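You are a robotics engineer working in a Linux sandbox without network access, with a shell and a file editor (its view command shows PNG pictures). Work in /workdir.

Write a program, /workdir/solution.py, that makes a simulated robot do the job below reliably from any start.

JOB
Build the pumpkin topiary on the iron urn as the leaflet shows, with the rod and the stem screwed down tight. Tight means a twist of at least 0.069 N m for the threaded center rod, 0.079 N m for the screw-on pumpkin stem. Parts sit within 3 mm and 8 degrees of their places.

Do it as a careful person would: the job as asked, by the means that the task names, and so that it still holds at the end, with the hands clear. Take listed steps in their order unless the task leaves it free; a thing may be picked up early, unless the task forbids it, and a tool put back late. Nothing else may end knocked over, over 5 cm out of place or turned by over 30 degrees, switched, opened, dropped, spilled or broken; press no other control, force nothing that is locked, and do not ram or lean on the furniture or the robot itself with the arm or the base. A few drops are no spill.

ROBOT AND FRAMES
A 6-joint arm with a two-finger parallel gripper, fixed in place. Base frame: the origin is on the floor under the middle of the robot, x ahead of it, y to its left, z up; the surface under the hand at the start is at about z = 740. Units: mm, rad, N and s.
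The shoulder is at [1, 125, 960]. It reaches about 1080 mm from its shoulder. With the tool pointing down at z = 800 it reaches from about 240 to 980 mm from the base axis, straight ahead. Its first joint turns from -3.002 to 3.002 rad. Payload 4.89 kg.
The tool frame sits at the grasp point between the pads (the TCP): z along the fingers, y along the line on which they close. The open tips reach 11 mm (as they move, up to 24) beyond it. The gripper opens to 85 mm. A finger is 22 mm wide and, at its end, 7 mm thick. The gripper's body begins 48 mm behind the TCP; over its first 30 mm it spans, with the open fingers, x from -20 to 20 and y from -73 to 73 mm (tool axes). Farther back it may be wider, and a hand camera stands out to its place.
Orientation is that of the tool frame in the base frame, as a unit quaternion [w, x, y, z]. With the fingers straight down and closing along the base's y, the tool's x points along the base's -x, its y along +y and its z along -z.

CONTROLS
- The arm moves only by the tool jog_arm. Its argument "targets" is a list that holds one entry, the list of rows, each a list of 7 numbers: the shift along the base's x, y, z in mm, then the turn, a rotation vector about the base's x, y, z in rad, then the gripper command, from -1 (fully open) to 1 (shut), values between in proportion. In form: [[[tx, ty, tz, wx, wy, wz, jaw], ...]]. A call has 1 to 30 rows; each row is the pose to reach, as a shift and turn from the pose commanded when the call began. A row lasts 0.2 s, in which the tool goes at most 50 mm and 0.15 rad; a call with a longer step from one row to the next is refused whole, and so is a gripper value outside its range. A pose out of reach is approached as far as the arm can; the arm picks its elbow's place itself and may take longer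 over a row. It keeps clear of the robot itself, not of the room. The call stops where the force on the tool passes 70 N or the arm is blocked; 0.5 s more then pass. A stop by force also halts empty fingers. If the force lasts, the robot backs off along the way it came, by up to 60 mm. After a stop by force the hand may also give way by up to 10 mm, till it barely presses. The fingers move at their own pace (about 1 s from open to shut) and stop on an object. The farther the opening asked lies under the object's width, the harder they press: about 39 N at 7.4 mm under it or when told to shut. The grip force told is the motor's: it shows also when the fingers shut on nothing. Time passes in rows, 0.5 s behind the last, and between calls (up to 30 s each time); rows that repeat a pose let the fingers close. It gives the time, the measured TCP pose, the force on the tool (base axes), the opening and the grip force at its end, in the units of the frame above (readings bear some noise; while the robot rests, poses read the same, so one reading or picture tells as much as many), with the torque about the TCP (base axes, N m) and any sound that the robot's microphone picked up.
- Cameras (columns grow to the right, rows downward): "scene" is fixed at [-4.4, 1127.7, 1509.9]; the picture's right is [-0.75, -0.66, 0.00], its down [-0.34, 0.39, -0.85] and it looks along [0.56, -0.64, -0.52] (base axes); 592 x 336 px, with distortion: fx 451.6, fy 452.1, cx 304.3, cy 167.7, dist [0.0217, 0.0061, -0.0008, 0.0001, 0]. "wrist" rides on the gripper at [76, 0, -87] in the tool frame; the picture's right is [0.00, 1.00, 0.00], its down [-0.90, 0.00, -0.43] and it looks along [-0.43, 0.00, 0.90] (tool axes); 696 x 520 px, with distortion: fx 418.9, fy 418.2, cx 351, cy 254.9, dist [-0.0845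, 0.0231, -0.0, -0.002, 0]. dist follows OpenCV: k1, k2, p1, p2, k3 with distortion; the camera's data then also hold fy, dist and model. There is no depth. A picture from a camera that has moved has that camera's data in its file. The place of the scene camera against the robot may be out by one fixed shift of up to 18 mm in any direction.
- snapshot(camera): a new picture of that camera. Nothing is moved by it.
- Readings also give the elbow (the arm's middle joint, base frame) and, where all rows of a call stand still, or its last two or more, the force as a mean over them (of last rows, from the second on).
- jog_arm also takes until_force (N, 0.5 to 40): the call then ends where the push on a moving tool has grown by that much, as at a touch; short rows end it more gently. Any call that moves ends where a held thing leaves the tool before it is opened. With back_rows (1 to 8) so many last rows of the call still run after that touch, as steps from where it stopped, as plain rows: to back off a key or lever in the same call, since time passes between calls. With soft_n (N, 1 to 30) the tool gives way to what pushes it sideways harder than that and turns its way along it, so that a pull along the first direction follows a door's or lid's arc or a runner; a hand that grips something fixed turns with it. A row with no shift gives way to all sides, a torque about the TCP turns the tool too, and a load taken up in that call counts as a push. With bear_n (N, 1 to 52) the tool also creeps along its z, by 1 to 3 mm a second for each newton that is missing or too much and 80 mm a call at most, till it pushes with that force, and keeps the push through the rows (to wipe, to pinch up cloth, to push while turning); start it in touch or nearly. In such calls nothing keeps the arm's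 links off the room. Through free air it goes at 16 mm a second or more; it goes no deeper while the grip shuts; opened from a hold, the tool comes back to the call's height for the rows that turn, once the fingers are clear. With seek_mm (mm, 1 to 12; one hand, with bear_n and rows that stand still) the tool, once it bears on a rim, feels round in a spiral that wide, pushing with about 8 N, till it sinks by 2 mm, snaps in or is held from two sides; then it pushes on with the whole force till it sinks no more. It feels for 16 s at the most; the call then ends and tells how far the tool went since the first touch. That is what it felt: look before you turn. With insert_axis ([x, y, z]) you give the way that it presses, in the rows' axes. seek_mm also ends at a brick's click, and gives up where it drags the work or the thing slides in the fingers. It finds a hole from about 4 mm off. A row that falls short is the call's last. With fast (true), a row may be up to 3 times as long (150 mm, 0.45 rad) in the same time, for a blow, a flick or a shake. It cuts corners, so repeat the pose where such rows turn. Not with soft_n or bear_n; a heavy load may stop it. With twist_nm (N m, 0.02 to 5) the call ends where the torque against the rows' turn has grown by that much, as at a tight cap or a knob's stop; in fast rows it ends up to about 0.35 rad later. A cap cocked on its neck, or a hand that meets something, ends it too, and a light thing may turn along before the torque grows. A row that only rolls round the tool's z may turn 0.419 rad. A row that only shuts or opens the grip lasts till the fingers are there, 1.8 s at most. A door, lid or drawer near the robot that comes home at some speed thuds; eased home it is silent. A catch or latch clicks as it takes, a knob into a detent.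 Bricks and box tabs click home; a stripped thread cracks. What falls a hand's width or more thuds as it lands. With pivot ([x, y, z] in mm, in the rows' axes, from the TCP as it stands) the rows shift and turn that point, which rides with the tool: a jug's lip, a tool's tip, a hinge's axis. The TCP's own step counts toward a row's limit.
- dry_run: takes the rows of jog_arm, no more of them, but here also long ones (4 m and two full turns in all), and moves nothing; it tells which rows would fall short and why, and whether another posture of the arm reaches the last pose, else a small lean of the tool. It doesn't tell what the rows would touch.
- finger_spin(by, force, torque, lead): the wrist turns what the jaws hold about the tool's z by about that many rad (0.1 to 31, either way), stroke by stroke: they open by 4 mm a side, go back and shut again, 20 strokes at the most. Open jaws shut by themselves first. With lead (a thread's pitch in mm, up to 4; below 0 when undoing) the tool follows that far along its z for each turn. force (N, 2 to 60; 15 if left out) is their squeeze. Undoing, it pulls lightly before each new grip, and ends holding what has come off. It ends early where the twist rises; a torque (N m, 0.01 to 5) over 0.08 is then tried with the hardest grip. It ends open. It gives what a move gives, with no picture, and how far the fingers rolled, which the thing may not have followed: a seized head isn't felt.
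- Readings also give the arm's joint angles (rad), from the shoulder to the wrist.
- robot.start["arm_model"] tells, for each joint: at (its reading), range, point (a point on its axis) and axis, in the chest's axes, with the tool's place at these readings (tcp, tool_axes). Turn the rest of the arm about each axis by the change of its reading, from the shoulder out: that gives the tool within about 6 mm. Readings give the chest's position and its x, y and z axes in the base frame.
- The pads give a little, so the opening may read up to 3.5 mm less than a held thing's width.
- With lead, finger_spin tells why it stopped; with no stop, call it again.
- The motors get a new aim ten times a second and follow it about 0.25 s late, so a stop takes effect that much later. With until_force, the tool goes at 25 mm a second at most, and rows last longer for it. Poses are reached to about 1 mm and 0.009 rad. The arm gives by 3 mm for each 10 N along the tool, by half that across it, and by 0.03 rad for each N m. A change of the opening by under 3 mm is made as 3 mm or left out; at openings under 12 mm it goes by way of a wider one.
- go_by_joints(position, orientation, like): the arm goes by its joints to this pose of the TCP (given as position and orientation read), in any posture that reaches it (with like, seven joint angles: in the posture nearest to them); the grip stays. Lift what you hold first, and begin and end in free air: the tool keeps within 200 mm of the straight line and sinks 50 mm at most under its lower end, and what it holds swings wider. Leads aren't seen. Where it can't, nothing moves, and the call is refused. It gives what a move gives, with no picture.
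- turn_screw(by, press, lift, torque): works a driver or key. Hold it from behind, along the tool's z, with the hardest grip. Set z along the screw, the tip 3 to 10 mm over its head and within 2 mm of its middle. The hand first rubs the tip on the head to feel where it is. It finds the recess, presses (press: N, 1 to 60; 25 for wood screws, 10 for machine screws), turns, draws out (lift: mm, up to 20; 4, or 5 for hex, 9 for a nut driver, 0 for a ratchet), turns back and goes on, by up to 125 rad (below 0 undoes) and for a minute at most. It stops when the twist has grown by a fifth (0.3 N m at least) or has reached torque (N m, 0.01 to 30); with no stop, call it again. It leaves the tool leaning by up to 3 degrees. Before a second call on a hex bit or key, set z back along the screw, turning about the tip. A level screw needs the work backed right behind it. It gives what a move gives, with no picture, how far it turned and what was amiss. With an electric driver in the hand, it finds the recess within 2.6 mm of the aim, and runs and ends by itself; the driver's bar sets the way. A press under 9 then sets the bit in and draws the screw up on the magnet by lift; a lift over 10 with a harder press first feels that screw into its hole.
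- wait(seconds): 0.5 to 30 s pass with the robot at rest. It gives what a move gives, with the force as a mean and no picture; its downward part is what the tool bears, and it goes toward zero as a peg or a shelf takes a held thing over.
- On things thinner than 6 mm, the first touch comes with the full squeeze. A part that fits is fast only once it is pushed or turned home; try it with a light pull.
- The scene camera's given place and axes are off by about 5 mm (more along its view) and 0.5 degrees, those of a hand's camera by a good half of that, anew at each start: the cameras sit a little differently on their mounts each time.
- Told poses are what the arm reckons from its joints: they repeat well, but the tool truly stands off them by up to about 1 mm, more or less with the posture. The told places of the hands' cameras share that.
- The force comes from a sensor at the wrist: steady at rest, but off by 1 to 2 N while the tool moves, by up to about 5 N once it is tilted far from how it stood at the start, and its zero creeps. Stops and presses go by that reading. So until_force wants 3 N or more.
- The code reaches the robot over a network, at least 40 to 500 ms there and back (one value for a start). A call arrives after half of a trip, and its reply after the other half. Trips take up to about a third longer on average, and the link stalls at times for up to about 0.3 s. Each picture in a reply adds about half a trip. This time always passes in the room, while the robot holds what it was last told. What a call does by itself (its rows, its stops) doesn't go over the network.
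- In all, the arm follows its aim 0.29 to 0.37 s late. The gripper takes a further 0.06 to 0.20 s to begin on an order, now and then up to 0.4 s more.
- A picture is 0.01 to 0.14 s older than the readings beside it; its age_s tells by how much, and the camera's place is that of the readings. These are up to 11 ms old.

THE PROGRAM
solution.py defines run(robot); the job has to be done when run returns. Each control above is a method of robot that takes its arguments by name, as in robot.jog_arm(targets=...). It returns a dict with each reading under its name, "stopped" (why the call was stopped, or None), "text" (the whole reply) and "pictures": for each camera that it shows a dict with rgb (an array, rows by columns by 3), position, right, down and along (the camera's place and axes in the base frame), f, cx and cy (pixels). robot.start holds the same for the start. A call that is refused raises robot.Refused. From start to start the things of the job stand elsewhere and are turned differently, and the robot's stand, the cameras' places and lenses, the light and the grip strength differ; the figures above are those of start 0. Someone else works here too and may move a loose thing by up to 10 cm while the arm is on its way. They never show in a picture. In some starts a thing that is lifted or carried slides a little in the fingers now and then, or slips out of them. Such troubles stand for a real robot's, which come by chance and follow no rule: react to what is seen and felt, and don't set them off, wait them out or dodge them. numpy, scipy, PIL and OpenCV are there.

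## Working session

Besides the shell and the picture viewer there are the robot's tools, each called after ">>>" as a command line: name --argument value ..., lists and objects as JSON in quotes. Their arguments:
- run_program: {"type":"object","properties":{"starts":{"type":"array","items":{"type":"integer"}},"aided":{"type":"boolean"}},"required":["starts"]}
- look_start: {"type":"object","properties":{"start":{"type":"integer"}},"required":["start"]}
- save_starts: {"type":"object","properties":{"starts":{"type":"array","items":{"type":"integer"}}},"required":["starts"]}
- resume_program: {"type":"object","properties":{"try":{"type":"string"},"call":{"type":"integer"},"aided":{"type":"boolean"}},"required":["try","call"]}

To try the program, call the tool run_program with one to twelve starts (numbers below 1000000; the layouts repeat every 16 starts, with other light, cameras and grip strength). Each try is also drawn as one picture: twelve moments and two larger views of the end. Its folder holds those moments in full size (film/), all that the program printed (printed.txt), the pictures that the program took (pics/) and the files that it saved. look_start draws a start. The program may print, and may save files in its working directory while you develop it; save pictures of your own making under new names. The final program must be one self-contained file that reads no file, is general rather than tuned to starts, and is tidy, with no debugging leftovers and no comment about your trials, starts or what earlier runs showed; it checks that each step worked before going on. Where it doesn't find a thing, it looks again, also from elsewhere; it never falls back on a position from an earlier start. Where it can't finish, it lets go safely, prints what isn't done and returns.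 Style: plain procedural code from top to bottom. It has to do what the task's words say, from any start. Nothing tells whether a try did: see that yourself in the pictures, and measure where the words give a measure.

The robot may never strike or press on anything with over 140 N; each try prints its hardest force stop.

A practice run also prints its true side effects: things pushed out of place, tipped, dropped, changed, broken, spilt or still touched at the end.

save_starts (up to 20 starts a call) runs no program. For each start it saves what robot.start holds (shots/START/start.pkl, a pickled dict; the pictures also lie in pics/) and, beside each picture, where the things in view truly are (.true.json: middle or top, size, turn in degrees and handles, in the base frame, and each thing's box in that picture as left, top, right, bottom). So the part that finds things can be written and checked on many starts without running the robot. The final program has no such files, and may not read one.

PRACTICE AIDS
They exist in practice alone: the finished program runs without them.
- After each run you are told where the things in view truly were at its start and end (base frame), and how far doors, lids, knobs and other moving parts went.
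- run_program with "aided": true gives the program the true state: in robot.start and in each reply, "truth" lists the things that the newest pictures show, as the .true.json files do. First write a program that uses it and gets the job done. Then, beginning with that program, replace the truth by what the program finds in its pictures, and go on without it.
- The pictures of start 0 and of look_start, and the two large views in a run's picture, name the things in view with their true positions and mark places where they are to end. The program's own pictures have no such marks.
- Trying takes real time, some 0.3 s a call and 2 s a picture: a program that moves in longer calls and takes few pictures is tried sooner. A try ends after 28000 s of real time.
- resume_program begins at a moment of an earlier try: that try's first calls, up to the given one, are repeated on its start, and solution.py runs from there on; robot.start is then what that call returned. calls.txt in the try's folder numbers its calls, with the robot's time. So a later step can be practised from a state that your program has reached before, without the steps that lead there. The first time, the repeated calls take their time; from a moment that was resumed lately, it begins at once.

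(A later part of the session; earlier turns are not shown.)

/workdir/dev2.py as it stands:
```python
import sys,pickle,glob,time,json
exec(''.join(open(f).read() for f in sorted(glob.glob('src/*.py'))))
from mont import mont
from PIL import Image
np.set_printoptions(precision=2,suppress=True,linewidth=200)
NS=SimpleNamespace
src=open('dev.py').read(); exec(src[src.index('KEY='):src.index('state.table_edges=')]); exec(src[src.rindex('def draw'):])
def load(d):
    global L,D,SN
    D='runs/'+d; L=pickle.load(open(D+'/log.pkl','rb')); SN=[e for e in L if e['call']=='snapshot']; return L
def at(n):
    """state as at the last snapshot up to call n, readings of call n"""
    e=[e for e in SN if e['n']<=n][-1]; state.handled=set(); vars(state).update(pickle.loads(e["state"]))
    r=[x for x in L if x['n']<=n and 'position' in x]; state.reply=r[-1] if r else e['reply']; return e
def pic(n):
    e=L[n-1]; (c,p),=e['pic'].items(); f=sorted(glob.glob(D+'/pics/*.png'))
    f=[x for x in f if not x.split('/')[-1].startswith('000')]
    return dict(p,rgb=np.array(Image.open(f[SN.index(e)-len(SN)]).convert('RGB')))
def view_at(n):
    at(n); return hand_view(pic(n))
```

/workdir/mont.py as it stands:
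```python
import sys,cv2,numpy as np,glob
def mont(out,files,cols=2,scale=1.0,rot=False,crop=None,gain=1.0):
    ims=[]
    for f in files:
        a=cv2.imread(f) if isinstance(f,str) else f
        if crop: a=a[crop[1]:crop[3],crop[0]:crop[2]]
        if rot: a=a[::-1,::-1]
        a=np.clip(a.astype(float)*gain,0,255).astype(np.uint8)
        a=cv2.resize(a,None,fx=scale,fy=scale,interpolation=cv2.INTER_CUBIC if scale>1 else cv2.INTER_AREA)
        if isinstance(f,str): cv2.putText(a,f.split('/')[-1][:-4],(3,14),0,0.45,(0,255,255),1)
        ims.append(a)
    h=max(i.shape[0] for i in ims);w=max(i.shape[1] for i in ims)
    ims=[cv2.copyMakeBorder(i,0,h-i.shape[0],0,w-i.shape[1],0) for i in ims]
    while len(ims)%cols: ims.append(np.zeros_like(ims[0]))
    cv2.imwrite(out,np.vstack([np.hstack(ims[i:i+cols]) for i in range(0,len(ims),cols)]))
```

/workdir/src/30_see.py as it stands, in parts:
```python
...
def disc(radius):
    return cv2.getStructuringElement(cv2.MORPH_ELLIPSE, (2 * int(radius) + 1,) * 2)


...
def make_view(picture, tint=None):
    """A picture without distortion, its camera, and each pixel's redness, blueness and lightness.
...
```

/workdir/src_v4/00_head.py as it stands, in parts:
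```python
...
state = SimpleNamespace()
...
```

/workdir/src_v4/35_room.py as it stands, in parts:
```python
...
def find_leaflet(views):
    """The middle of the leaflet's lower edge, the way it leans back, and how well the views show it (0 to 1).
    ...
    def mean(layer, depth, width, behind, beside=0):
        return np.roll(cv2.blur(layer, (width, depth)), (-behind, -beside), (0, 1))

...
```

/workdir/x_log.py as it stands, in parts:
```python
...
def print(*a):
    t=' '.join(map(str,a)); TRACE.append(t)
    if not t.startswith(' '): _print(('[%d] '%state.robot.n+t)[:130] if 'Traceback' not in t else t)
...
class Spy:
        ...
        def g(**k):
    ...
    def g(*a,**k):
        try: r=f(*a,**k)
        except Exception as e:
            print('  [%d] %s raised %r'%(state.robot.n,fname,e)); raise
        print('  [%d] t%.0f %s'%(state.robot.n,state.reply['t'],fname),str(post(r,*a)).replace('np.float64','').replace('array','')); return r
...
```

>>> save_starts --starts '[1080,1081,1082,1083,1084,1085,1086,1087,1088,1089,1090,1091,1092,1093,1094,1095,1096,1097,1098,1099]'

```text
shots/1080: start.pkl, pics/000_scene.true.json, pics/000_wrist.true.json
shots/1081: start.pkl, pics/000_scene.true.json, pics/000_wrist.true.json
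shots/1082: start.pkl, pics/000_scene.true.json, pics/000_wrist.true.json
shots/1083: start.pkl, pics/000_scene.true.json, pics/000_wrist.true.json
shots/1084: start.pkl, pics/000_scene.true.json, pics/000_wrist.true.json
shots/1085: start.pkl, pics/000_scene.true.json, pics/000_wrist.true.json
shots/1086: start.pkl, pics/000_scene.true.json, pics/000_wrist.true.json
shots/1087: start.pkl, pics/000_scene.true.json, pics/000_wrist.true.json
shots/1088: start.pkl, pics/000_scene.true.json, pics/000_wrist.true.json
shots/1089: start.pkl, pics/000_scene.true.json, pics/000_wrist.true.json
shots/1090: start.pkl, pics/000_scene.true.json, pics/000_wrist.true.json
shots/1091: start.pkl, pics/000_scene.true.json, pics/000_wrist.true.json
shots/1092: start.pkl, pics/000_scene.true.json, pics/000_wrist.true.json
shots/1093: start.pkl, pics/000_scene.true.json, pics/000_wrist.true.json
shots/1094: start.pkl, pics/000_scene.true.json, pics/000_wrist.true.json
shots/1095: start.pkl, pics/000_scene.true.json, pics/000_wrist.true.json
shots/1096: start.pkl, pics/000_scene.true.json, pics/000_wrist.true.json
shots/1097: start.pkl, pics/000_scene.true.json, pics/000_wrist.true.json
shots/1098: start.pkl, pics/000_scene.true.json, pics/000_wrist.true.json
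shots/1099: start.pkl, pics/000_scene.true.json, pics/000_wrist.true.json
```

>>> save_starts --starts '[1100,1101,1102,1103,1104,1105,1106,1107,1108,1109,1110,1111,1112,1113,1114,1115,1116,1117,1118,1119]'

```text
shots/1100: start.pkl, pics/000_scene.true.json, pics/000_wrist.true.json
shots/1101: start.pkl, pics/000_scene.true.json, pics/000_wrist.true.json
shots/1102: start.pkl, pics/000_scene.true.json, pics/000_wrist.true.json
shots/1103: start.pkl, pics/000_scene.true.json, pics/000_wrist.true.json
shots/1104: start.pkl, pics/000_scene.true.json, pics/000_wrist.true.json
shots/1105: start.pkl, pics/000_scene.true.json, pics/000_wrist.true.json
shots/1106: start.pkl, pics/000_scene.true.json, pics/000_wrist.true.json
shots/1107: start.pkl, pics/000_scene.true.json, pics/000_wrist.true.json
shots/1108: start.pkl, pics/000_scene.true.json, pics/000_wrist.true.json
shots/1109: start.pkl, pics/000_scene.true.json, pics/000_wrist.true.json
shots/1110: start.pkl, pics/000_scene.true.json, pics/000_wrist.true.json
shots/1111: start.pkl, pics/000_scene.true.json, pics/000_wrist.true.json
shots/1112: start.pkl, pics/000_scene.true.json, pics/000_wrist.true.json
shots/1113: start.pkl, pics/000_scene.true.json, pics/000_wrist.true.json
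shots/1114: start.pkl, pics/000_scene.true.json, pics/000_wrist.true.json
shots/1115: start.pkl, pics/000_scene.true.json, pics/000_wrist.true.json
shots/1116: start.pkl, pics/000_scene.true.json, pics/000_wrist.true.json
shots/1117: start.pkl, pics/000_scene.true.json, pics/000_wrist.true.json
shots/1118: start.pkl, pics/000_scene.true.json, pics/000_wrist.true.json
shots/1119: start.pkl, pics/000_scene.true.json, pics/000_wrist.true.json
```

>>> save_starts --starts '[1120,1121,1122,1123,1124,1125,1126,1127,1128,1129,1130,1131,1132,1133,1134,1135,1136,1137,1138,1139]'

```text
shots/1120: start.pkl, pics/000_scene.true.json, pics/000_wrist.true.json
shots/1121: start.pkl, pics/000_scene.true.json, pics/000_wrist.true.json
shots/1122: start.pkl, pics/000_scene.true.json, pics/000_wrist.true.json
shots/1123: start.pkl, pics/000_scene.true.json, pics/000_wrist.true.json
shots/1124: start.pkl, pics/000_scene.true.json, pics/000_wrist.true.json
shots/1125: start.pkl, pics/000_scene.true.json, pics/000_wrist.true.json
shots/1126: start.pkl, pics/000_scene.true.json, pics/000_wrist.true.json
shots/1127: start.pkl, pics/000_scene.true.json, pics/000_wrist.true.json
shots/1128: start.pkl, pics/000_scene.true.json, pics/000_wrist.true.json
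shots/1129: start.pkl, pics/000_scene.true.json, pics/000_wrist.true.json
shots/1130: start.pkl, pics/000_scene.true.json, pics/000_wrist.true.json
shots/1131: start.pkl, pics/000_scene.true.json, pics/000_wrist.true.json
shots/1132: start.pkl, pics/000_scene.true.json, pics/000_wrist.true.json
shots/1133: start.pkl, pics/000_scene.true.json, pics/000_wrist.true.json
shots/1134: start.pkl, pics/000_scene.true.json, pics/000_wrist.true.json
shots/1135: start.pkl, pics/000_scene.true.json, pics/000_wrist.true.json
shots/1136: start.pkl, pics/000_scene.true.json, pics/000_wrist.true.json
shots/1137: start.pkl, pics/000_scene.true.json, pics/000_wrist.true.json
shots/1138: start.pkl, pics/000_scene.true.json, pics/000_wrist.true.json
shots/1139: start.pkl, pics/000_scene.true.json, pics/000_wrist.true.json
```

>>> save_starts --starts '[1140,1141,1142,1143,1144,1145,1146,1147,1148,1149,1150,1151,1152,1153,1154,1155,1156,1157,1158,1159]'

```text
shots/1140: start.pkl, pics/000_scene.true.json, pics/000_wrist.true.json
shots/1141: start.pkl, pics/000_scene.true.json, pics/000_wrist.true.json
shots/1142: start.pkl, pics/000_scene.true.json, pics/000_wrist.true.json
shots/1143: start.pkl, pics/000_scene.true.json, pics/000_wrist.true.json
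shots/1144: start.pkl, pics/000_scene.true.json, pics/000_wrist.true.json
shots/1145: start.pkl, pics/000_scene.true.json, pics/000_wrist.true.json
shots/1146: start.pkl, pics/000_scene.true.json, pics/000_wrist.true.json
shots/1147: start.pkl, pics/000_scene.true.json, pics/000_wrist.true.json
shots/1148: start.pkl, pics/000_scene.true.json, pics/000_wrist.true.json
shots/1149: start.pkl, pics/000_scene.true.json, pics/000_wrist.true.json
shots/1150: start.pkl, pics/000_scene.true.json, pics/000_wrist.true.json
shots/1151: start.pkl, pics/000_scene.true.json, pics/000_wrist.true.json
shots/1152: start.pkl, pics/000_scene.true.json, pics/000_wrist.true.json
shots/1153: start.pkl, pics/000_scene.true.json, pics/000_wrist.true.json
shots/1154: start.pkl, pics/000_scene.true.json, pics/000_wrist.true.json
shots/1155: start.pkl, pics/000_scene.true.json, pics/000_wrist.true.json
shots/1156: start.pkl, pics/000_scene.true.json, pics/000_wrist.true.json
shots/1157: start.pkl, pics/000_scene.true.json, pics/000_wrist.true.json
shots/1158: start.pkl, pics/000_scene.true.json, pics/000_wrist.true.json
shots/1159: start.pkl, pics/000_scene.true.json, pics/000_wrist.true.json
```

```bash
cd /workdir && cat > t_scan.py <<'E'
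exec(open('dev2.py').read())
from multiprocessing import Pool
def job(n):
    s=pickle.load(open('shots/%d/start.pkl'%n,'rb')); state.handled=set(); state.leaflet=None
    w=make_view(s['pictures']['wrist']); sc=make_view(s['pictures']['scene']); rgb=s['pictures']['wrist']['rgb'].astype(np.float32)
    m=cv2.erode(w.table,disc(5))>0; g=rgb[...,1]
    noise=np.std((g-cv2.GaussianBlur(g,(0,0),2))[m])/np.median(g[m]) if m.any() else 0
    gr=np.hypot(*np.gradient(cv2.GaussianBlur(g,(0,0),0.6))); gb=np.hypot(*np.gradient(cv2.GaussianBlur(g,(0,0),3)))
    sharp=np.percentile(gr,99.7)/np.percentile(gb,99.7)
    mid,b,score=find_leaflet([sc]); T=[t for f in glob.glob('shots/%d/pics/*scene.true.json'%n) for t in (lambda j:j if isinstance(j,list) else j.get('things',j))(json.load(open(f)))]
    t=[t for t in T if 'leaflet' in t['name']]
    err=np.linalg.norm((np.array(t[0]['centre'])-mid-96.5*b)[:2]) if t else -1
    return n,np.median(g[m]) if m.any() else 0,*w.tint,noise,sharp,m.mean(),score,err,*sc.tint
with Pool(2) as P: A=np.array(P.map(job,range(1000,1160)))
np.save('scan.npy',A)
for k,lab in enumerate(['bright','red','blue','noise','sharp','table','leafscore','leaferr','scred','scblue'],1):
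    o=np.argsort(A[:,k]); f=lambda I:' '.join('%d:%.3g'%(A[i,0],A[i,k]) for i in I)
    print('%-9s'%lab,f(o[:4]),'| med %.3g |'%np.median(A[:,k]),f(o[-4:]))
E
time python3 t_scan.py
```

```text
bright    1031:119 1060:119 1076:122 1132:122 | med 162 | 1141:201 1020:204 1116:205 1086:255
red       1149:-0.155 1038:-0.125 1082:-0.115 1047:-0.105 | med -0.055 | 1096:0.015 1031:0.025 1060:0.045 1132:0.125
blue      1132:-0.275 1060:-0.235 1096:-0.215 1111:-0.215 | med -0.145 | 1154:-0.085 1004:-0.075 1134:-0.075 1047:-0.065
noise     1086:0.00487 1135:0.00737 1050:0.0081 1089:0.00873 | med 0.0143 | 1028:0.023 1007:0.0231 1083:0.0239 1132:0.0383
sharp     1020:2.01 1148:2.11 1034:2.12 1145:2.12 | med 2.68 | 1052:3.21 1012:3.22 1137:3.28 1131:3.37
table     1086:0.134 1148:0.206 1061:0.221 1145:0.238 | med 0.639 | 1128:0.77 1097:0.773 1008:0.776 1132:0.811
leafscore 1140:0.784 1135:0.879 1023:0.888 1007:0.889 | med 0.937 | 1102:0.969 1002:0.97 1065:0.976 1150:0.979
leaferr   1000:-1 1001:-1 1002:-1 1003:-1 | med -1 | 1159:-1 1060:4.83 1108:11.8 1091:21.7
scred     1141:-0.155 1047:-0.125 1105:-0.125 1044:-0.115 | med -0.045 | 1083:0.015 1096:0.015 1159:0.015 1093:0.035
scblue    1069:-0.245 1151:-0.245 1045:-0.225 1084:-0.205 | med -0.145 | 1134:-0.075 1124:-0.075 1141:-0.065 1047:-0.055
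real	2m51.876s
user	5m31.800s
sys	0m4.905s
```

```bash
cd /workdir && python3 - <<'E'
from PIL import Image
N=[1086,1132,1060,1149,1140]
im=Image.new('RGB',(300*len(N),400))
for i,n in enumerate(N):
    im.paste(Image.open(f'shots/{n}/pics/000_wrist.png').resize((300,224)),(300*i,0)); im.paste(Image.open(f'shots/{n}/pics/000_scene.png').resize((300,170)),(300*i,228))
im.save('extremes.png')
E
```

```text
(no output)
```

View /workdir/extremes.png

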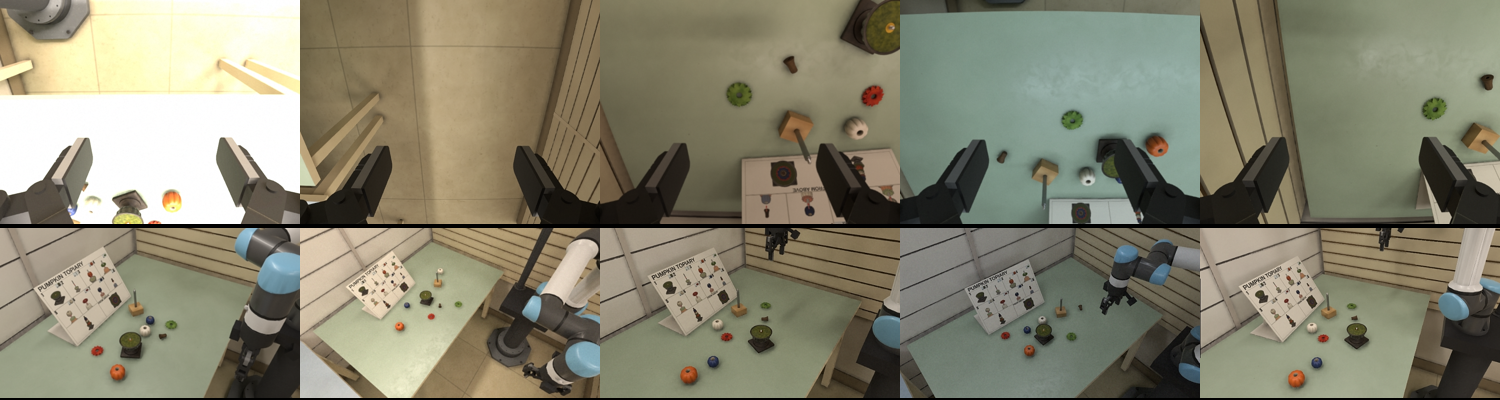

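>>> run_program --starts '[1086,1132,1060,1149,1020,1140]' --aided true

```text
start 1086: the program ran to its end; ended at 1026 s after 519 calls; force stops 1, the hardest at 70 N; side effects: none; picture: runs/052_start1086/film.png
truly, at the start (base frame, mm): cast iron urn middle [660.0, 498.0, 780.0], turned 26.0 degrees; large orange stacking pumpkin middle [634.0, 627.0, 762.0], turned -145.0 degrees; green leaf collar middle [583.0, 271.0, 744.0], turned 88.0 degrees; medium white stacking pumpkin middle [663.0, 381.0, 759.0], turned 46.0 degrees; red leaf collar middle [787.0, 576.0, 744.0], turned 80.0 degrees; small blue stacking pumpkin middle [681.0, 306.0, 756.0], turned -172.0 degrees; threaded center rod middle [786.0, 274.0, 815.0], turned -123.0 degrees; screw-on pumpkin stem middle [579.0, 360.0, 750.0], turned -124.0 degrees
truly, at the end (base frame, mm): cast iron urn middle [660.0, 498.0, 780.0], turned 26.0 degrees; large orange stacking pumpkin middle [634.0, 627.0, 762.0], turned -145.0 degrees; green leaf collar middle [583.0, 271.0, 744.0], turned 88.0 degrees; medium white stacking pumpkin middle [663.0, 381.0, 759.0], turned 46.0 degrees; red leaf collar middle [787.0, 576.0, 744.0], turned 80.0 degrees; small blue stacking pumpkin middle [681.0, 306.0, 756.0], turned -172.0 degrees; threaded center rod middle [786.0, 274.0, 815.0], turned -123.0 degrees; screw-on pumpkin stem middle [579.0, 360.0, 750.0], turned -124.0 degrees
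[30] setback: stopped on the way (the arm fell short)
[73] setback: stopped on the way (stopped in row 14: the arm was blocked (forearm on something outside); the commanded pose is now
[115] setback: stopped on the way (stopped in row 16: the arm was blocked (forearm on something outside); the commanded pose is no
[174] setback: stopped on the way (stopped in row 3: the arm was blocked; the commanded pose is now the measured one)
[238] setback: stopped on the way (stopped in row 16: the force on the tool passed its limit at 70 N (the readings are from after 
[301] setback: stopped on the way (stopped in row 6: the arm was blocked (forearm on something outside); the commanded pose is now
[348] setback: stopped on the way (stopped in row 6: the arm was blocked (forearm on something outside); the commanded pose is now
[414] setback: stopped on the way (stopped in row 4: the arm was blocked (forearm on something outside); the commanded pose is now
[469] setback: stopped on the way (stopped in row 4: the arm was blocked; the commanded pose is now the measured one)
[515] setback: stopped on the way (stopped in row 8: the arm was blocked (forearm on something outside); the commanded pose is now
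[519] not done: center rod, orange pumpkin, green collar, white pumpkin, red collar, blue pumpkin, stem

start 1132: the program ran to its end; ended at 766 s after 339 calls; force stops 0; side effects: none; picture: runs/052_start1132/film.png
truly, at the start (base frame, mm): cast iron urn middle [404.0, -724.0, 780.0], turned -73.0 degrees; large orange stacking pumpkin middle [697.0, -721.0, 762.0], turned 175.0 degrees; green leaf collar middle [294.0, -498.0, 744.0], turned 95.0 degrees; medium white stacking pumpkin middle [86.0, -828.0, 759.0], turned -103.0 degrees; red leaf collar middle [502.0, -601.0, 744.0], turned -44.0 degrees; small blue stacking pumpkin middle [531.0, -813.0, 756.0], turned 150.0 degrees; threaded center rod middle [214.0, -758.0, 815.0], turned -151.0 degrees; screw-on pumpkin stem middle [387.0, -606.0, 750.0], turned 165.0 degrees
truly, at the end (base frame, mm): cast iron urn middle [429.0, -778.0, 780.0], turned -74.0 degrees; large orange stacking pumpkin middle [429.0, -778.0, 834.0], turned 160.0 degrees; green leaf collar middle [429.0, -778.0, 860.0], turned 30.0 degrees; medium white stacking pumpkin middle [429.0, -778.0, 884.0], turned -82.0 degrees; red leaf collar middle [429.0, -778.0, 907.0], turned -85.0 degrees; small blue stacking pumpkin middle [429.0, -778.0, 928.0], turned 140.0 degrees; screw-on pumpkin stem middle [429.0, -778.0, 960.0], turned -180.0 degrees; topiary leaflet middle [527.0, -1003.0, 873.0], turned -175.0 degrees; rod holder middle [214.0, -758.0, 757.0], turned -151.0 degrees

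start 1060: the program ran to its end; ended at 743 s after 323 calls; force stops 0; side effects: none; picture: runs/052_start1060/film.png
truly, at the start (base frame, mm): cast iron urn middle [524.0, 262.0, 780.0], turned -111.0 degrees; large orange stacking pumpkin middle [633.0, 563.0, 762.0], turned 40.0 degrees; green leaf collar middle [674.0, -2.0, 744.0], turned 133.0 degrees; medium white stacking pumpkin middle [757.0, 286.0, 759.0], turned -68.0 degrees; red leaf collar middle [675.0, 316.0, 744.0], turned 108.0 degrees; small blue stacking pumpkin middle [611.0, 464.0, 756.0], turned -52.0 degrees; threaded center rod middle [752.0, 132.0, 815.0], turned -110.0 degrees; screw-on pumpkin stem middle [605.0, 111.0, 750.0], turned 89.0 degrees; rod holder middle [752.0, 132.0, 757.0], turned -110.0 degrees; topiary leaflet middle [942.0, 216.0, 873.0], turned -86.0 degrees
truly, at the end (base frame, mm): cast iron urn middle [523.0, 262.0, 780.0], turned -112.0 degrees; large orange stacking pumpkin middle [524.0, 263.0, 834.0], turned 24.0 degrees; green leaf collar middle [523.0, 263.0, 860.0], turned 178.0 degrees; medium white stacking pumpkin middle [523.0, 263.0, 884.0], turned 0.0 degrees; red leaf collar middle [523.0, 262.0, 907.0], turned 156.0 degrees; small blue stacking pumpkin middle [524.0, 263.0, 928.0], turned 1.0 degrees; screw-on pumpkin stem middle [523.0, 262.0, 960.0], turned -118.0 degrees

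start 1149: the program ran to its end; ended at 790 s after 316 calls; force stops 0; side effects: none; picture: runs/052_start1149/film.png
truly, at the start (base frame, mm): cast iron urn middle [680.0, 434.0, 780.0], turned 90.0 degrees; large orange stacking pumpkin middle [653.0, 560.0, 762.0], turned -147.0 degrees; green leaf collar middle [576.0, 311.0, 744.0], turned -55.0 degrees; medium white stacking pumpkin middle [774.0, 367.0, 759.0], turned -109.0 degrees; red leaf collar middle [839.0, 597.0, 744.0], turned -9.0 degrees; small blue stacking pumpkin middle [779.0, 481.0, 756.0], turned 149.0 degrees; threaded center rod middle [752.0, 234.0, 815.0], turned -121.0 degrees; screw-on pumpkin stem middle [697.0, 108.0, 750.0], turned 85.0 degrees
truly, at the end (base frame, mm): cast iron urn middle [679.0, 435.0, 780.0], turned 89.0 degrees; large orange stacking pumpkin middle [680.0, 435.0, 834.0], turned -163.0 degrees; green leaf collar middle [679.0, 435.0, 860.0], turned -18.0 degrees; medium white stacking pumpkin middle [680.0, 435.0, 884.0], turned -93.0 degrees; red leaf collar middle [680.0, 435.0, 907.0], turned 40.0 degrees; small blue stacking pumpkin middle [680.0, 435.0, 928.0], turned 162.0 degrees; screw-on pumpkin stem middle [679.0, 435.0, 960.0], turned 150.0 degrees; rod holder middle [752.0, 234.0, 757.0], turned -121.0 degrees; topiary leaflet middle [997.0, 455.0, 873.0], turned -92.0 degrees
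[172] setback: the red collar is not between the pads

start 1020: the program ran to its end; ended at 845 s after 364 calls; force stops 0; side effects: none; picture: runs/052_start1020/film.png
truly, at the start (base frame, mm): cast iron urn middle [404.0, -724.0, 780.0], turned -73.0 degrees; large orange stacking pumpkin middle [697.0, -721.0, 762.0], turned 175.0 degrees; green leaf collar middle [294.0, -498.0, 744.0], turned 95.0 degrees; medium white stacking pumpkin middle [86.0, -828.0, 759.0], turned -103.0 degrees; red leaf collar middle [502.0, -601.0, 744.0], turned -44.0 degrees; small blue stacking pumpkin middle [531.0, -813.0, 756.0], turned 150.0 degrees; threaded center rod middle [214.0, -758.0, 815.0], turned -151.0 degrees; screw-on pumpkin stem middle [387.0, -606.0, 750.0], turned 165.0 degrees
truly, at the end (base frame, mm): cast iron urn middle [404.0, -724.0, 780.0], turned -74.0 degrees; large orange stacking pumpkin middle [404.0, -723.0, 834.0], turned 167.0 degrees; green leaf collar middle [404.0, -724.0, 860.0], turned 145.0 degrees; medium white stacking pumpkin middle [404.0, -724.0, 884.0], turned -112.0 degrees; red leaf collar middle [403.0, -724.0, 907.0], turned -24.0 degrees; small blue stacking pumpkin middle [404.0, -724.0, 928.0], turned 110.0 degrees; screw-on pumpkin stem middle [404.0, -724.0, 960.0], turned 148.0 degrees; rod holder middle [214.0, -758.0, 757.0], turned -151.0 degrees; topiary leaflet middle [527.0, -1003.0, 873.0], turned -175.0 degrees
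[119] setback: the orange pumpkin did not come up
[187] setback: the white pumpkin is not between the pads

start 1140: the program ran to its end; ended at 783 s after 315 calls; force stops 0; side effects: none; picture: runs/052_start1140/film.png
truly, at the start (base frame, mm): cast iron urn middle [524.0, 262.0, 780.0], turned -111.0 degrees; large orange stacking pumpkin middle [633.0, 563.0, 762.0], turned 40.0 degrees; green leaf collar middle [674.0, -2.0, 744.0], turned 133.0 degrees; medium white stacking pumpkin middle [757.0, 286.0, 759.0], turned -68.0 degrees; red leaf collar middle [675.0, 316.0, 744.0], turned 108.0 degrees; small blue stacking pumpkin middle [611.0, 464.0, 756.0], turned -52.0 degrees; threaded center rod middle [752.0, 132.0, 815.0], turned -110.0 degrees; screw-on pumpkin stem middle [605.0, 111.0, 750.0], turned 89.0 degrees
truly, at the end (base frame, mm): cast iron urn middle [525.0, 261.0, 780.0], turned -114.0 degrees; large orange stacking pumpkin middle [525.0, 261.0, 834.0], turned -31.0 degrees; green leaf collar middle [525.0, 261.0, 860.0], turned 118.0 degrees; medium white stacking pumpkin middle [525.0, 261.0, 884.0], turned -3.0 degrees; red leaf collar middle [525.0, 261.0, 907.0], turned 157.0 degrees; small blue stacking pumpkin middle [525.0, 261.0, 928.0], turned 3.0 degrees; screw-on pumpkin stem middle [525.0, 261.0, 960.0], turned -106.0 degrees
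```

```bash
cd /workdir && ls runs | tail -12 && cat src/30_see.py
```

```text
043_start106
043_start107
043_start96
043_start97
043_start98
043_start99
052_start1020
052_start1060
052_start1086
052_start1132
052_start1140
052_start1149
# ---------------------------------------------------------------- pictures

def to_pixels(view, points):
    local = (np.asarray(points, float) - view.place) @ view.axes
    return view.focus * local[..., :2] / np.maximum(local[..., 2:], 1e-3) + view.middle


def to_rays(view, pixels):
    flat = (np.reshape(pixels, (-1, 2)) - view.middle) / view.focus
    return unit(np.column_stack([flat, np.ones(len(flat))]) @ view.axes.T)


def to_level(view, pixels, z):
    """Where the rays through these pixels meet the level z."""
    rays = to_rays(view, pixels)
    return view.place + rays * ((z - view.place[2]) / np.minimum(rays[:, 2:], -1e-3))


def sample(image, pixels, outside=0.0):
    return map_coordinates(image, [pixels[..., 1], pixels[..., 0]], order=1, cval=outside, output=float)


def disc(radius):
    return cv2.getStructuringElement(cv2.MORPH_ELLIPSE, (2 * int(radius) + 1,) * 2)


def table_tint(red, blue, light):
    """The table's tint: the greenest of the tints that fill a good part of the picture, the arm's blue aside."""
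    lit = (light > np.percentile(light, 90) - 0.7) & (blue > -0.4) & (blue - red < 0.18)
    counts, red_edges, blue_edges = np.histogram2d(red[lit], blue[lit], 100, [(-0.5, 0.5)] * 2)
    counts = cv2.GaussianBlur(counts, (0, 0), 1.2)
    peaks = np.argwhere((counts == cv2.dilate(counts, np.ones((5, 5)))) & (counts > 0.15 * counts.max()))
    i, j = peaks[np.argmin(peaks[:, 0])]
    return red_edges[i] + 0.005, blue_edges[j] + 0.005


def make_view(picture, tint=None):
    """A picture without distortion, its camera, and each pixel's redness, blueness and lightness.

    All three are logarithms, taken against the table, so light and colour cast cancel.
    """
    view = SimpleNamespace(focus=picture["f"], middle=np.array([picture["cx"], picture["cy"]]))
    view.place = np.array(picture["position"], float)
    view.axes = np.column_stack([picture["right"], picture["down"], picture["along"]])
    lens, ideal = (np.array([[view.focus, 0, picture["cx"]], [0, fy, picture["cy"]], [0, 0, 1.0]])
                   for fy in (picture["fy"], view.focus))
    maps = cv2.initUndistortRectifyMap(lens, np.array(picture["dist"], float), None, ideal,
                                       picture["rgb"].shape[1::-1], cv2.CV_32FC1)
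    view.rgb = cv2.remap(picture["rgb"].astype(np.float32), *maps, cv2.INTER_LINEAR, borderMode=cv2.BORDER_REPLICATE)
    logs = np.log(cv2.GaussianBlur(view.rgb, (0, 0), 0.8) + 8)
    red, blue, light = logs[..., 0] - logs[..., 1], logs[..., 2] - logs[..., 1], logs[..., 1]
    clipped = logs.max(-1) > np.log(256)
    view.tint = tint or table_tint(red[~clipped], blue[~clipped], light[~clipped])
    view.red, view.blue = red - view.tint[0], blue - view.tint[1]
    view.red[clipped] = np.maximum(view.red[clipped], 0)  # glare on the table has lost its tint
    alike = (np.abs(view.red) < 0.045) & (np.abs(view.blue) < 0.08) & (light > np.percentile(light, 90) - 1.0)
    view.light = light - (np.median(light[alike]) if alike.mean() > 0.02 else np.percentile(light, 80))
    view.table = cv2.medianBlur((alike & (view.light > -0.6)).astype(np.uint8), 5)
    view.hidden = np.zeros(light.shape, bool)
    return view


def colour_mask(view, name):
    red, blue, light = view.red, view.blue, view.light
    if name in ("orange", "red"):
        mask = red > 0.42
    elif name in ("green", "urn"):
        mask = (blue < -0.28) & (red < 0.14)
    elif name == "blue":
        mask = blue > 0.2
    elif name == "white":
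        mask = (red > 0.06) & (red < 0.18) & (blue > -0.1) & (blue < 0.15) & (light > -0.6)
    elif name == "holder":
        mask = (red > 0.18) & (red < 0.42) & (blue < -0.12) & (light > -0.6)
    else:
        mask = (red > 0.15) & (red < 0.5) & (blue < -0.08) & (light < -0.55)
    return cv2.morphologyEx((mask & ~view.hidden).astype(np.uint8), cv2.MORPH_OPEN, disc(1))


# For each thing: redness and blueness, the height of its coloured part, and that part's
# area seen from above and from the side.
LOOKS = {
    "urn": (0.04, -0.52, 72, 5500, 0), "holder": (0.26, -0.23, 28, 3600, 1500),
    "orange": (0.68, -0.44, 22, 2500, 2000), "green": (-0.14, -0.55, 5, 2200, 400),
    "white": (0.11, 0.03, 19, 1850, 1500), "red": (1.04, -0.17, 5, 1750, 350),
    "blue": (-0.04, 0.42, 16, 1300, 1050), "stem": (0.27, -0.17, 11, 560, 480),
}


def blobs(view, name):
    """Patches of this thing's colour and size that lie on the table, best first."""
    red, blue, height, top_area, side_area = LOOKS[name]
    count, labels, stats, _ = cv2.connectedComponentsWithStats(colour_mask(view, name))
    found = []
    for label in 1 + np.flatnonzero(stats[1:, cv2.CC_STAT_AREA] >= 12):
        left, top, width, depth = stats[label, :4]
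        pixels = np.argwhere(labels[top:top + depth, left:left + width] == label)[:, ::-1] + [left, top]
        hull = cv2.convexHull(pixels.astype(np.int32))[:, 0]
        moments = cv2.moments(hull)
        if moments["m00"] == 0:
            continue
        point = to_level(view, np.array([moments["m10"], moments["m01"]]) / moments["m00"], TABLE_Z + height)[0]
        sight = point - view.place
        scale, steep = sight @ view.axes[:, 2] / view.focus, -unit(sight)[2]
        area = (moments["m00"] + (width + depth) * 0.8) * scale ** 2 * (unit(sight) @ view.axes[:, 2])
        flat = name in ("urn", "holder", "green", "red")
        expected = (top_area * steep + side_area * np.sqrt(1 - steep ** 2) if flat
                    else side_area + (top_area - side_area) * steep ** 2)
        size = area / max(expected, 1.0)
        at = pixels[:, 1], pixels[:, 0]
        tint_miss = np.hypot((np.median(view.red[at]) - red) / 0.08, (np.median(view.blue[at]) - blue) / 0.12)
        least = 0.15 if name in COLLARS and name in state.handled else 0.35  # it may stand on its edge
        if not (least < size < 1.7 and tint_miss < (3.5 if red > 0.5 else 1.8) and scale * view.focus < 2500):
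            continue
        distance = cv2.distanceTransform(cv2.fillConvexPoly(np.ones(labels.shape, np.uint8), hull, 0), cv2.DIST_L2, 3)
        gap = max(14 if name == "urn" else 5, 2 * scale)
        band = (np.abs(distance * scale - gap - 6) < max(6, scale)) & ~view.hidden
        around = view.table[band].mean() if band.any() else 0.0
        if around > 0.3:
            found.append(SimpleNamespace(point=point, pixels=pixels, size=size, around=around,
                                         score=around - abs(np.log(size)) - 0.1 * tint_miss))
    return sorted(found, key=lambda blob: -blob.score)
```

```bash
cd /workdir && cat src/35_room.py && cat src/38_look.py
```

```text
# ---------------------------------------------------------------- the room

CELL = 5.0
GRID = np.stack(np.meshgrid(*[np.arange(-1400, 1400, CELL)] * 2, [TABLE_Z], indexing="ij"), -1)[:, :, 0]


def cells_in(view, mask):
    """The cells of the map that the view shows within this mask."""
    facing = unit(GRID - view.place) @ view.axes[:, 2] > 0.6
    return facing & (sample(mask.astype(np.uint8), to_pixels(view, GRID)) > 0.5)


def table_cells(view):
    """The cells in which the view shows the table top: the largest patch of its colour."""
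    labels = cv2.connectedComponents(cv2.morphologyEx(view.table, cv2.MORPH_OPEN, disc(3)))[1]
    return cells_in(view, labels == 1 + np.argmax(np.bincount(labels.ravel(), minlength=2)[1:]))


def note_table(view):
    """Adds what the view shows of the table top to the map; the walls lie outside of it."""
    state.table_map |= table_cells(view)
    rim = cv2.convexHull(GRID[state.table_map][:, :2].astype(np.float32))[:, 0]
    state.room = ConvexHull(np.vstack([rim, state.start_room])).equations
    state.table_edges = ConvexHull(rim).equations


def find_leaflet(views):
    """The middle of the leaflet's lower edge, the way it leans back, and how well the views show it (0 to 1).

    That edge is as long as the leaflet is wide, with paper behind it and bare table
    before it and at both ends.
    """
    table = np.any([table_cells(view) for view in views], 0)
    paper = np.any([cells_in(view, colour_mask(view, "white")) for view in views], 0) & ~table
    size, half = len(table), int(LEAFLET_WIDTH / 2 / CELL)

    def mean(layer, depth, width, behind, beside=0):
        return np.roll(cv2.blur(layer, (width, depth)), (-behind, -beside), (0, 1))

    found = []
    for back in level(np.radians(np.arange(0, 360))):
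        side = np.cross(UP, back)
        warp = np.array([[side[1], back[1], 0], [side[0], back[0], 0]])
        warp[:, 2] = (size / 2) * (1 - warp[:, :2].sum(1))
        bare, white = (cv2.warpAffine(layer.astype(np.float32), warp, (size, size),
                                      flags=cv2.INTER_LINEAR | cv2.WARP_INVERSE_MAP) for layer in (table, paper))
        ends = mean(bare, 3, 7, 1, half + 5) + mean(bare, 3, 7, 1, -half - 5)
        score = (mean(bare, 5, 2 * half + 1, -3) + mean(white - bare, 5, 2 * half + 1, 2) + ends / 2) / 3
        row, column = np.unravel_index(np.argmax(score), score.shape)
        middle = on_table(CELL * ((row - 0.5 - size / 2) * back + (column - size / 2) * side))
        found.append((middle, back, score[row, column]))
    return max(found, key=lambda guess: guess[2])


def leaflet_cover(view):
    """The pixels that show the lower half of the leaflet, with a margin."""
    middle, back = state.leaflet
    slope, side = np.cos(LEAFLET_SLOPE) * back + np.sin(LEAFLET_SLOPE) * UP, np.cross(UP, back)
    steps = np.array(list(product(np.linspace(0, 150, 6), np.linspace(-0.52, 0.52, 15) * LEAFLET_WIDTH)))
    points = middle - 9 * back + steps @ [slope, side]
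    ahead = points[unit(points - view.place) @ view.axes[:, 2] > 0.3]
    return cover(view, [to_pixels(view, ahead)] if len(ahead) else [])


def viewpoint(point, distance, heading=None, tilt=np.radians(17), sight=np.radians(17)):
    """A tool pose, or None, whose camera sees the point from that far, sight off the fingers' line.

    Heading and tilt are wishes; where tilt equals sight, the camera is straight over the point.
    """
    headings, tilts = (a.ravel() for a in np.meshgrid(HEADINGS[::2], np.radians(np.arange(-42, 49, 6))))
    R = lean(headings, tilts)
    p = point - R @ (CAMERA_MOUNT + distance * np.array([-np.sin(sight), 0, np.cos(sight)]))
    gap, cost = rate_poses([p], R, present_hand())
    cost = cost + 40 * np.abs(tilts - tilt) + np.where(gap > 26, 0, np.inf)
    if heading is not None:
        cost += 40 * np.abs(np.sin((headings - heading) / 2))
    best = np.argmin(cost)
    return (p[best], R[best]) if np.isfinite(cost[best]) else None


# ---------------------------------------------------------------- finding the things

# The ways in which a part can rest, other than on an end: the height of its middle, and how its top end dips.
LYING = {
    "stem": [(10.1, 0.137)], "rod": [(6.0, 0.0)], "green": [(29.0, 0.0)], "red": [(26.0, 0.0)],
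    "orange": [(29.0, 0.0), (30.0, -0.51)], "white": [(25.0, 0.0), (26.0, -0.51)], "blue": [(21.0, 0.0), (22.0, -0.51)],
}
STORED_HEIGHT = 5.0  # of the rod's foot in its holder
# The hand's heading and tilt, in degrees, and the camera's distance from the moss.
CALIBRATION_VIEWS = ((60, 0, 180), (180, 0, 300), (180, 0, 180), (300, 0, 180), (300, 42, 200), (200, 30, 320))


def place_camera(view, mount):
    """Sets the hand camera where it truly sits: mount is its offset from the TCP and its twist."""
    view.place = view.tcp + view.told_axes @ mount[:3]
    view.axes = view.told_axes @ turn_matrix(mount[3:] / 100)
    return view


def hand_view(picture):
    """A picture of the hand camera as a view, with what the fingers hide."""
    view = make_view(picture, state.tint)
    view.tcp, R = tool_pose()
    view.told_axes = view.axes
    place_camera(view, state.mount)
    half, tip = state.reply["opening"] / 2, tip_reach(state.reply["opening"])
    pad = [(x, y, z) for x in (-11, 11) for y in (half, half + 8) for z in (tip, tip - 38)]
    links = [(x, y, z) for x in (-12, 12) for y, z in ((half + 2, tip - 25), (half + 13, tip - 23), (half + 2, -45))]
    levers = [(x, y, z) for x in (-14, 14)
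              for y, z in ((half + 4, tip - 40), (half + 32, tip - 40), (72, -62), (half + 4, -62))]
    view.hidden = cover(view, [to_pixels(view, view.tcp + np.multiply(piece, [1, side, 1]) @ R.T)
                               for piece in (pad, links, levers) for side in (-1, 1)], 3)
    return view


def look():
    return hand_view(state.robot.snapshot(camera="wrist")["pictures"]["wrist"])


def lying_pose(name, point, heading, rise, dip):
    axis = np.cos(dip) * level(heading) - np.sin(dip) * UP
    return pose_at(on_table(point, rise) - SIZE[name][1] / 2 * axis, axis)


def fit_on_table(view, name, guess, reach=10.0):
    return fit([view], name, guess, ALONG_TABLE, [] if is_upright(guess) else [0.4 * UP], reach)


def resting_guesses(view, name, blob):
    """The part standing at the blob, and lying there in the ways that are worth a fit."""
    standing = pose_at(on_table(blob.point))
    if name not in LYING or (name in COLLARS and name not in state.handled):
        return [standing]

    def stray(pose):
        middle = np.vstack([outline(view, rings, pose)[0] for rings in SHAPE[name]])
        moments = cv2.moments(cv2.convexHull(middle.astype(np.float32)))
        shift = np.array([moments["m10"], moments["m01"]]) / moments["m00"] - pixel
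        return np.abs(outside(view, SHAPE[name], pose, rim + shift)).mean()

    pixel, rim = to_pixels(view, blob.point), cv2.convexHull(blob.pixels.astype(np.int32))[:, 0]
    lying = [lying_pose(name, to_level(view, pixel, TABLE_Z + rise)[0], heading, rise, dip)
             for rise, dip in LYING[name] for heading in HEADINGS[::3]]
    if name in MOUTH:  # both ends are alike: call the upper or else the nearer one the top
        lying = [pose for pose in lying if pose.axis[2] > 0.1 or pose.axis @ (view.place - blob.point) >= 0]
    if name == "stem" and name in state.handled:
        return [standing, pose_at(on_table(blob.point, SIZE[name][1]), -UP), min(lying, key=stray)]
    return [standing] + (lying[::2] if name in state.handled and name in MOUTH else [min(lying, key=stray)])


def is_free_table(point):
    edges = state.table_edges
    return (edges[:, :2] @ point[:2] + edges[:, 2]).max() < 20 and leaflet_gap(point) > 5


def blobs_on_table(view, name):
    return [blob for blob in blobs(view, name) if is_free_table(on_table(blob.point, 5))]


def sight_stored_rod(view):
    """The rod's pose in its holder as this view shows it, or None."""
    holder = sight(view, "holder") or state.things.get("holder")
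    if holder is None:
        return None
    feet = holder.foot + STORED_HEIGHT * UP + [np.zeros(3), *(7 * CIRCLE[::12])]
    pose = max((fit([view], "stored rod", pose_at(foot), ALONG_TABLE, reach=6) for foot in feet), key=lambda p: p.match)
    return pose if pose.match > 0.75 and pose.seen > 0.7 else None


def sight_rod(view):
    """The rod's pose in its holder, or where it was found after a fall; None if the view doesn't show it there."""
    if "rod" not in state.handled:
        return sight_stored_rod(view)
    if "rod" in state.things:
        pose = fit([view], "rod", state.things["rod"], np.eye(3)[:2], reach=4)
        if pose.match > 0.4:
            return pose
    return None


def is_overturned(view, name, pose):
    """Whether a collar lies upside down: its hole has a countersink, with a sharp rim, on the underside only."""
    shifts = np.arange(-2, 2.1, 0.25)
    middles = pose.foot + [(x, y, SIZE[name][1]) for x in shifts for y in shifts]
    light = np.log(view.rgb.max(-1) + 5)
    rings = [sample(light, to_pixels(view, middles[:, None] + radius * CIRCLE)) for radius in (7.2, 7.9, 8.7, 9.5)]
    inner, rim, outer = np.diff(rings, axis=0)
    sharpness = np.percentile(rim - np.maximum(np.maximum(inner, outer), 0), 60, axis=1).max()
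    return unit(view.place - pose.foot)[2] > 0.8 and sharpness > 0.055


def sight(view, name):
    """The thing's pose on the table as this view shows it, or None."""
    if name == "rod":
        return sight_rod(view)
    if name in state.handled and "urn" in state.things:  # it may have fallen next to something of its colour
        bowl = cover(view, [outline(view, [(35, 25), (70, 47), (77, 47)], state.things["urn"])[0]])
        others = [other for other in PARTS if other != name and other in state.things]
        paper = [leaflet_cover(view)] if name == "white" else []
        view = without(view, [bowl, *paper] + [silhouette(view, other, state.things[other], 1) for other in others])
    found = blobs_on_table(view, name)[:3]
    if name == "holder":
        return next((pose_at(on_table(blob.point)) for blob in found if blob.size > 0.65 and blob.around > 0.45), None)
    poses = [fit_on_table(view, name, guess) for blob in found for guess in resting_guesses(view, name, blob)]
    clear = [pose for pose in poses if pose.match > (0.72 if name == "stem" else 0.62) and pose.seen > 0.6]
    rough = [pose for pose in poses if pose.match > 0.35 and pose.seen > 0.35 and may_lean(name, pose)]
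    return max(clear or rough, key=lambda pose: pose.merit, default=None)


def seat_of(name):
    return state.things["urn"].foot + SEAT_HEIGHT[name] * UP


def note(name, pose):
    """Notes where a thing is; what is mounted goes with the urn, and the holder with the rod."""
    state.things[name] = pose
    if name == "urn":
        state.things.update({part: pose_at(seat_of(part)) for part in state.mounted})
    if name == "rod" and name not in state.handled:
        state.things["holder"] = pose_at(on_table(pose.foot))


def loose_things():
    busy = state.mounted + ([state.held.name] if state.held else [])
    return [name for name in ("urn", "holder", *PARTS) if name not in busy]


def note_things(view):
    """Notes the loose things that the view shows for the first time, or in a new place."""
    for name in loose_things():
        pose, known = sight(view, name), state.things.get(name)
        if pose and (known is None or np.linalg.norm(middle_of(name, pose) - middle_of(name, known)) > 15):
            note(name, pose)


def shown(view):
    """The cells of the table that the view shows well."""
    blocked = view.hidden.copy()
    for name, thing in state.things.items():
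        if name in ("urn", "holder") or name in state.mounted:
            radius, height = SIZE[name]
            blocked |= cover(view, [outline(view, [(0, radius), (height, radius)], thing)[0]])
    free = cv2.erode((~blocked).view(np.uint8), disc(14), borderValue=0)
    sights = GRID - view.place
    return (sample(free, to_pixels(view, GRID)) > 0.5) & (unit(sights)[..., 2] < -0.6) & (sights @ view.axes[:, 2] > 0)


def scene_view():
    return make_view(state.robot.snapshot(camera="scene")["pictures"]["scene"])


def hints_in(view):
    """Where the fixed camera's view shows the things, roughly."""
    found = {name: blobs_on_table(view, name) for name in LOOKS}
    return {name: on_table(patches[0].point) for name, patches in found.items() if patches}


def search(names, near):
    """Looks over the table, outward from near, until these things are found."""
    unseen, untried = np.ones((2, *GRID.shape[:2]), bool)
    in_reach = np.linalg.norm(GRID[..., :2] - state.arm.base[:2], axis=-1) < 1150
    for _ in range(24):
        if all(name in state.things for name in names):
            return
        edges = state.table_edges
        table = in_reach & ((GRID[..., :2] @ edges[:, :2].T + edges[:, 2]).max(-1) < -10)
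        table &= leaflet_gap(GRID + 5 * UP) > 0
        if (unseen & untried & table).sum() < 100:
            unseen[:], untried[:] = True, True
        distance = np.linalg.norm(GRID - near, axis=-1)
        worth = cv2.blur((unseen & table) * np.exp(-distance / 200), (41, 41))
        point = GRID[np.unravel_index(np.argmax(worth * untried), worth.shape)]
        untried &= np.linalg.norm(GRID - point, axis=-1) > 80
        pose = viewpoint(point, 450)
        if pose is None:
            continue
        travel(*pose)
        view = look()
        if not state.held:
            note_table(view)
        note_things(view)
        unseen &= ~shown(view)
    missing = [NAME[name] for name in names if name not in state.things]
    if missing:
        raise Setback("not found: " + ", ".join(missing))


def measure_leaflet(scene):
    """Finds the leaflet with the hand camera, starting where the fixed camera shows it more roughly."""
    views, (middle, back, scene_score) = [], find_leaflet([scene])
    for count in range(5):
        spot = on_table(middle - 70 * back + state.random.normal(0, 40 * count, 3))
        pose = viewpoint(spot, 470, heading_of(back))
        if pose is None:
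            continue
        travel(*pose)
        views.append(look())
        state.tint = views[0].tint
        note_table(views[-1])
        *edge, score = find_leaflet(views)
        agreed = np.linalg.norm(edge[0] - middle) < 60 and edge[1] @ back > 0.99
        if score > (0.55 if agreed else 0.78):
            return edge
    if scene_score < 0.78:
        raise Setback("not found: leaflet")
    return middle, back


def survey():
    """Maps the table and finds the leaflet and all things."""
    view = scene_view()
    note_table(view)
    state.leaflet = measure_leaflet(view)
    hints = hints_in(view)
    search(list(SIZE), np.median(list(hints.values()), 0) if hints else state.leaflet[0])


def calibrate():
    """Finds how the hand camera sits on its mount, from views of the moss from all sides."""
    def misses(values, views):  # the values are the mount, the urn's foot, and the blur that widens the moss
        moss = pose_at(values[6:9])
        return [outside(place_camera(view, values[:6]), SHAPE["urn"], moss, view.edges) - values[9] for view in views]

    for _ in range(3):
        views = []
        for turn, tilt, distance in CALIBRATION_VIEWS:
            moss = seat_of("rod")
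            heading = heading_of(moss - state.arm.base) + np.radians(turn)
            pose = viewpoint(moss, distance, heading, np.radians(tilt), np.radians(29))
            if pose is None:
                continue
            travel(*pose)
            view = look()
            urn = fit([view], "urn", state.things["urn"], 15 * np.eye(3))
            if urn.match < 0.6:
                find_urn(view)
                break
            view.edges = urn.edges
            views.append(view)
        else:
            start = np.concatenate([state.mount, state.things["urn"].foot, [0.6]])
            likely = np.array([4, 4, 4, 0.7, 0.7, 0.7, 10, 10, 0.3, 1])
            values = least_squares(lambda x: np.concatenate([*misses(x, views), 3 * (x - start) / likely]),
                                   start, loss="soft_l1", f_scale=0.7).x
            if len(views) > 3 and max(np.median(np.abs(miss)) for miss in misses(values, views)) < 1.0:
                state.mount = values[:6]
                note("urn", pose_at(on_table(values[6:8])))
                return
    raise Setback("the hand camera's views don't agree")


def find_urn(view):
    """Measures the urn's place anew, looks for it if it has gone, and tells how far it has moved."""
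    before = state.things["urn"]
    in_front = [silhouette(view, name, state.things[name], 2) for name in state.mounted]
    if state.held:
        in_front.append(silhouette(view, state.held.name, held_pose(), 5))
    urn = fit_on_table(without(view, in_front), "urn", before, 6)
    if urn.seen < 0.3:
        return 0.0
    if urn.match < 0.55:
        for name in ("urn", *state.mounted):
            del state.things[name]
        note_things(view)
        search(["urn"], before.foot)
        return np.inf
    moved = np.linalg.norm(urn.foot - before.foot)
    note("urn", urn if moved > 2.5 else pose_at((urn.foot + before.foot) / 2))
    return moved


def look_at_urn(heading=None, tilt=np.radians(20)):
    """A view of the urn from above, past what the hand holds, once the urn stands still in it."""
    for _ in range(4):
        pose = viewpoint(seat_of("rod"), 330 if state.mounted else 290, heading, tilt, np.radians(9))
        if pose is None:
            raise Setback("no view of the urn")
        travel(*pose)
        view = look()
        if find_urn(view) < 8:
            return view
    raise Setback("the urn keeps moving")
```

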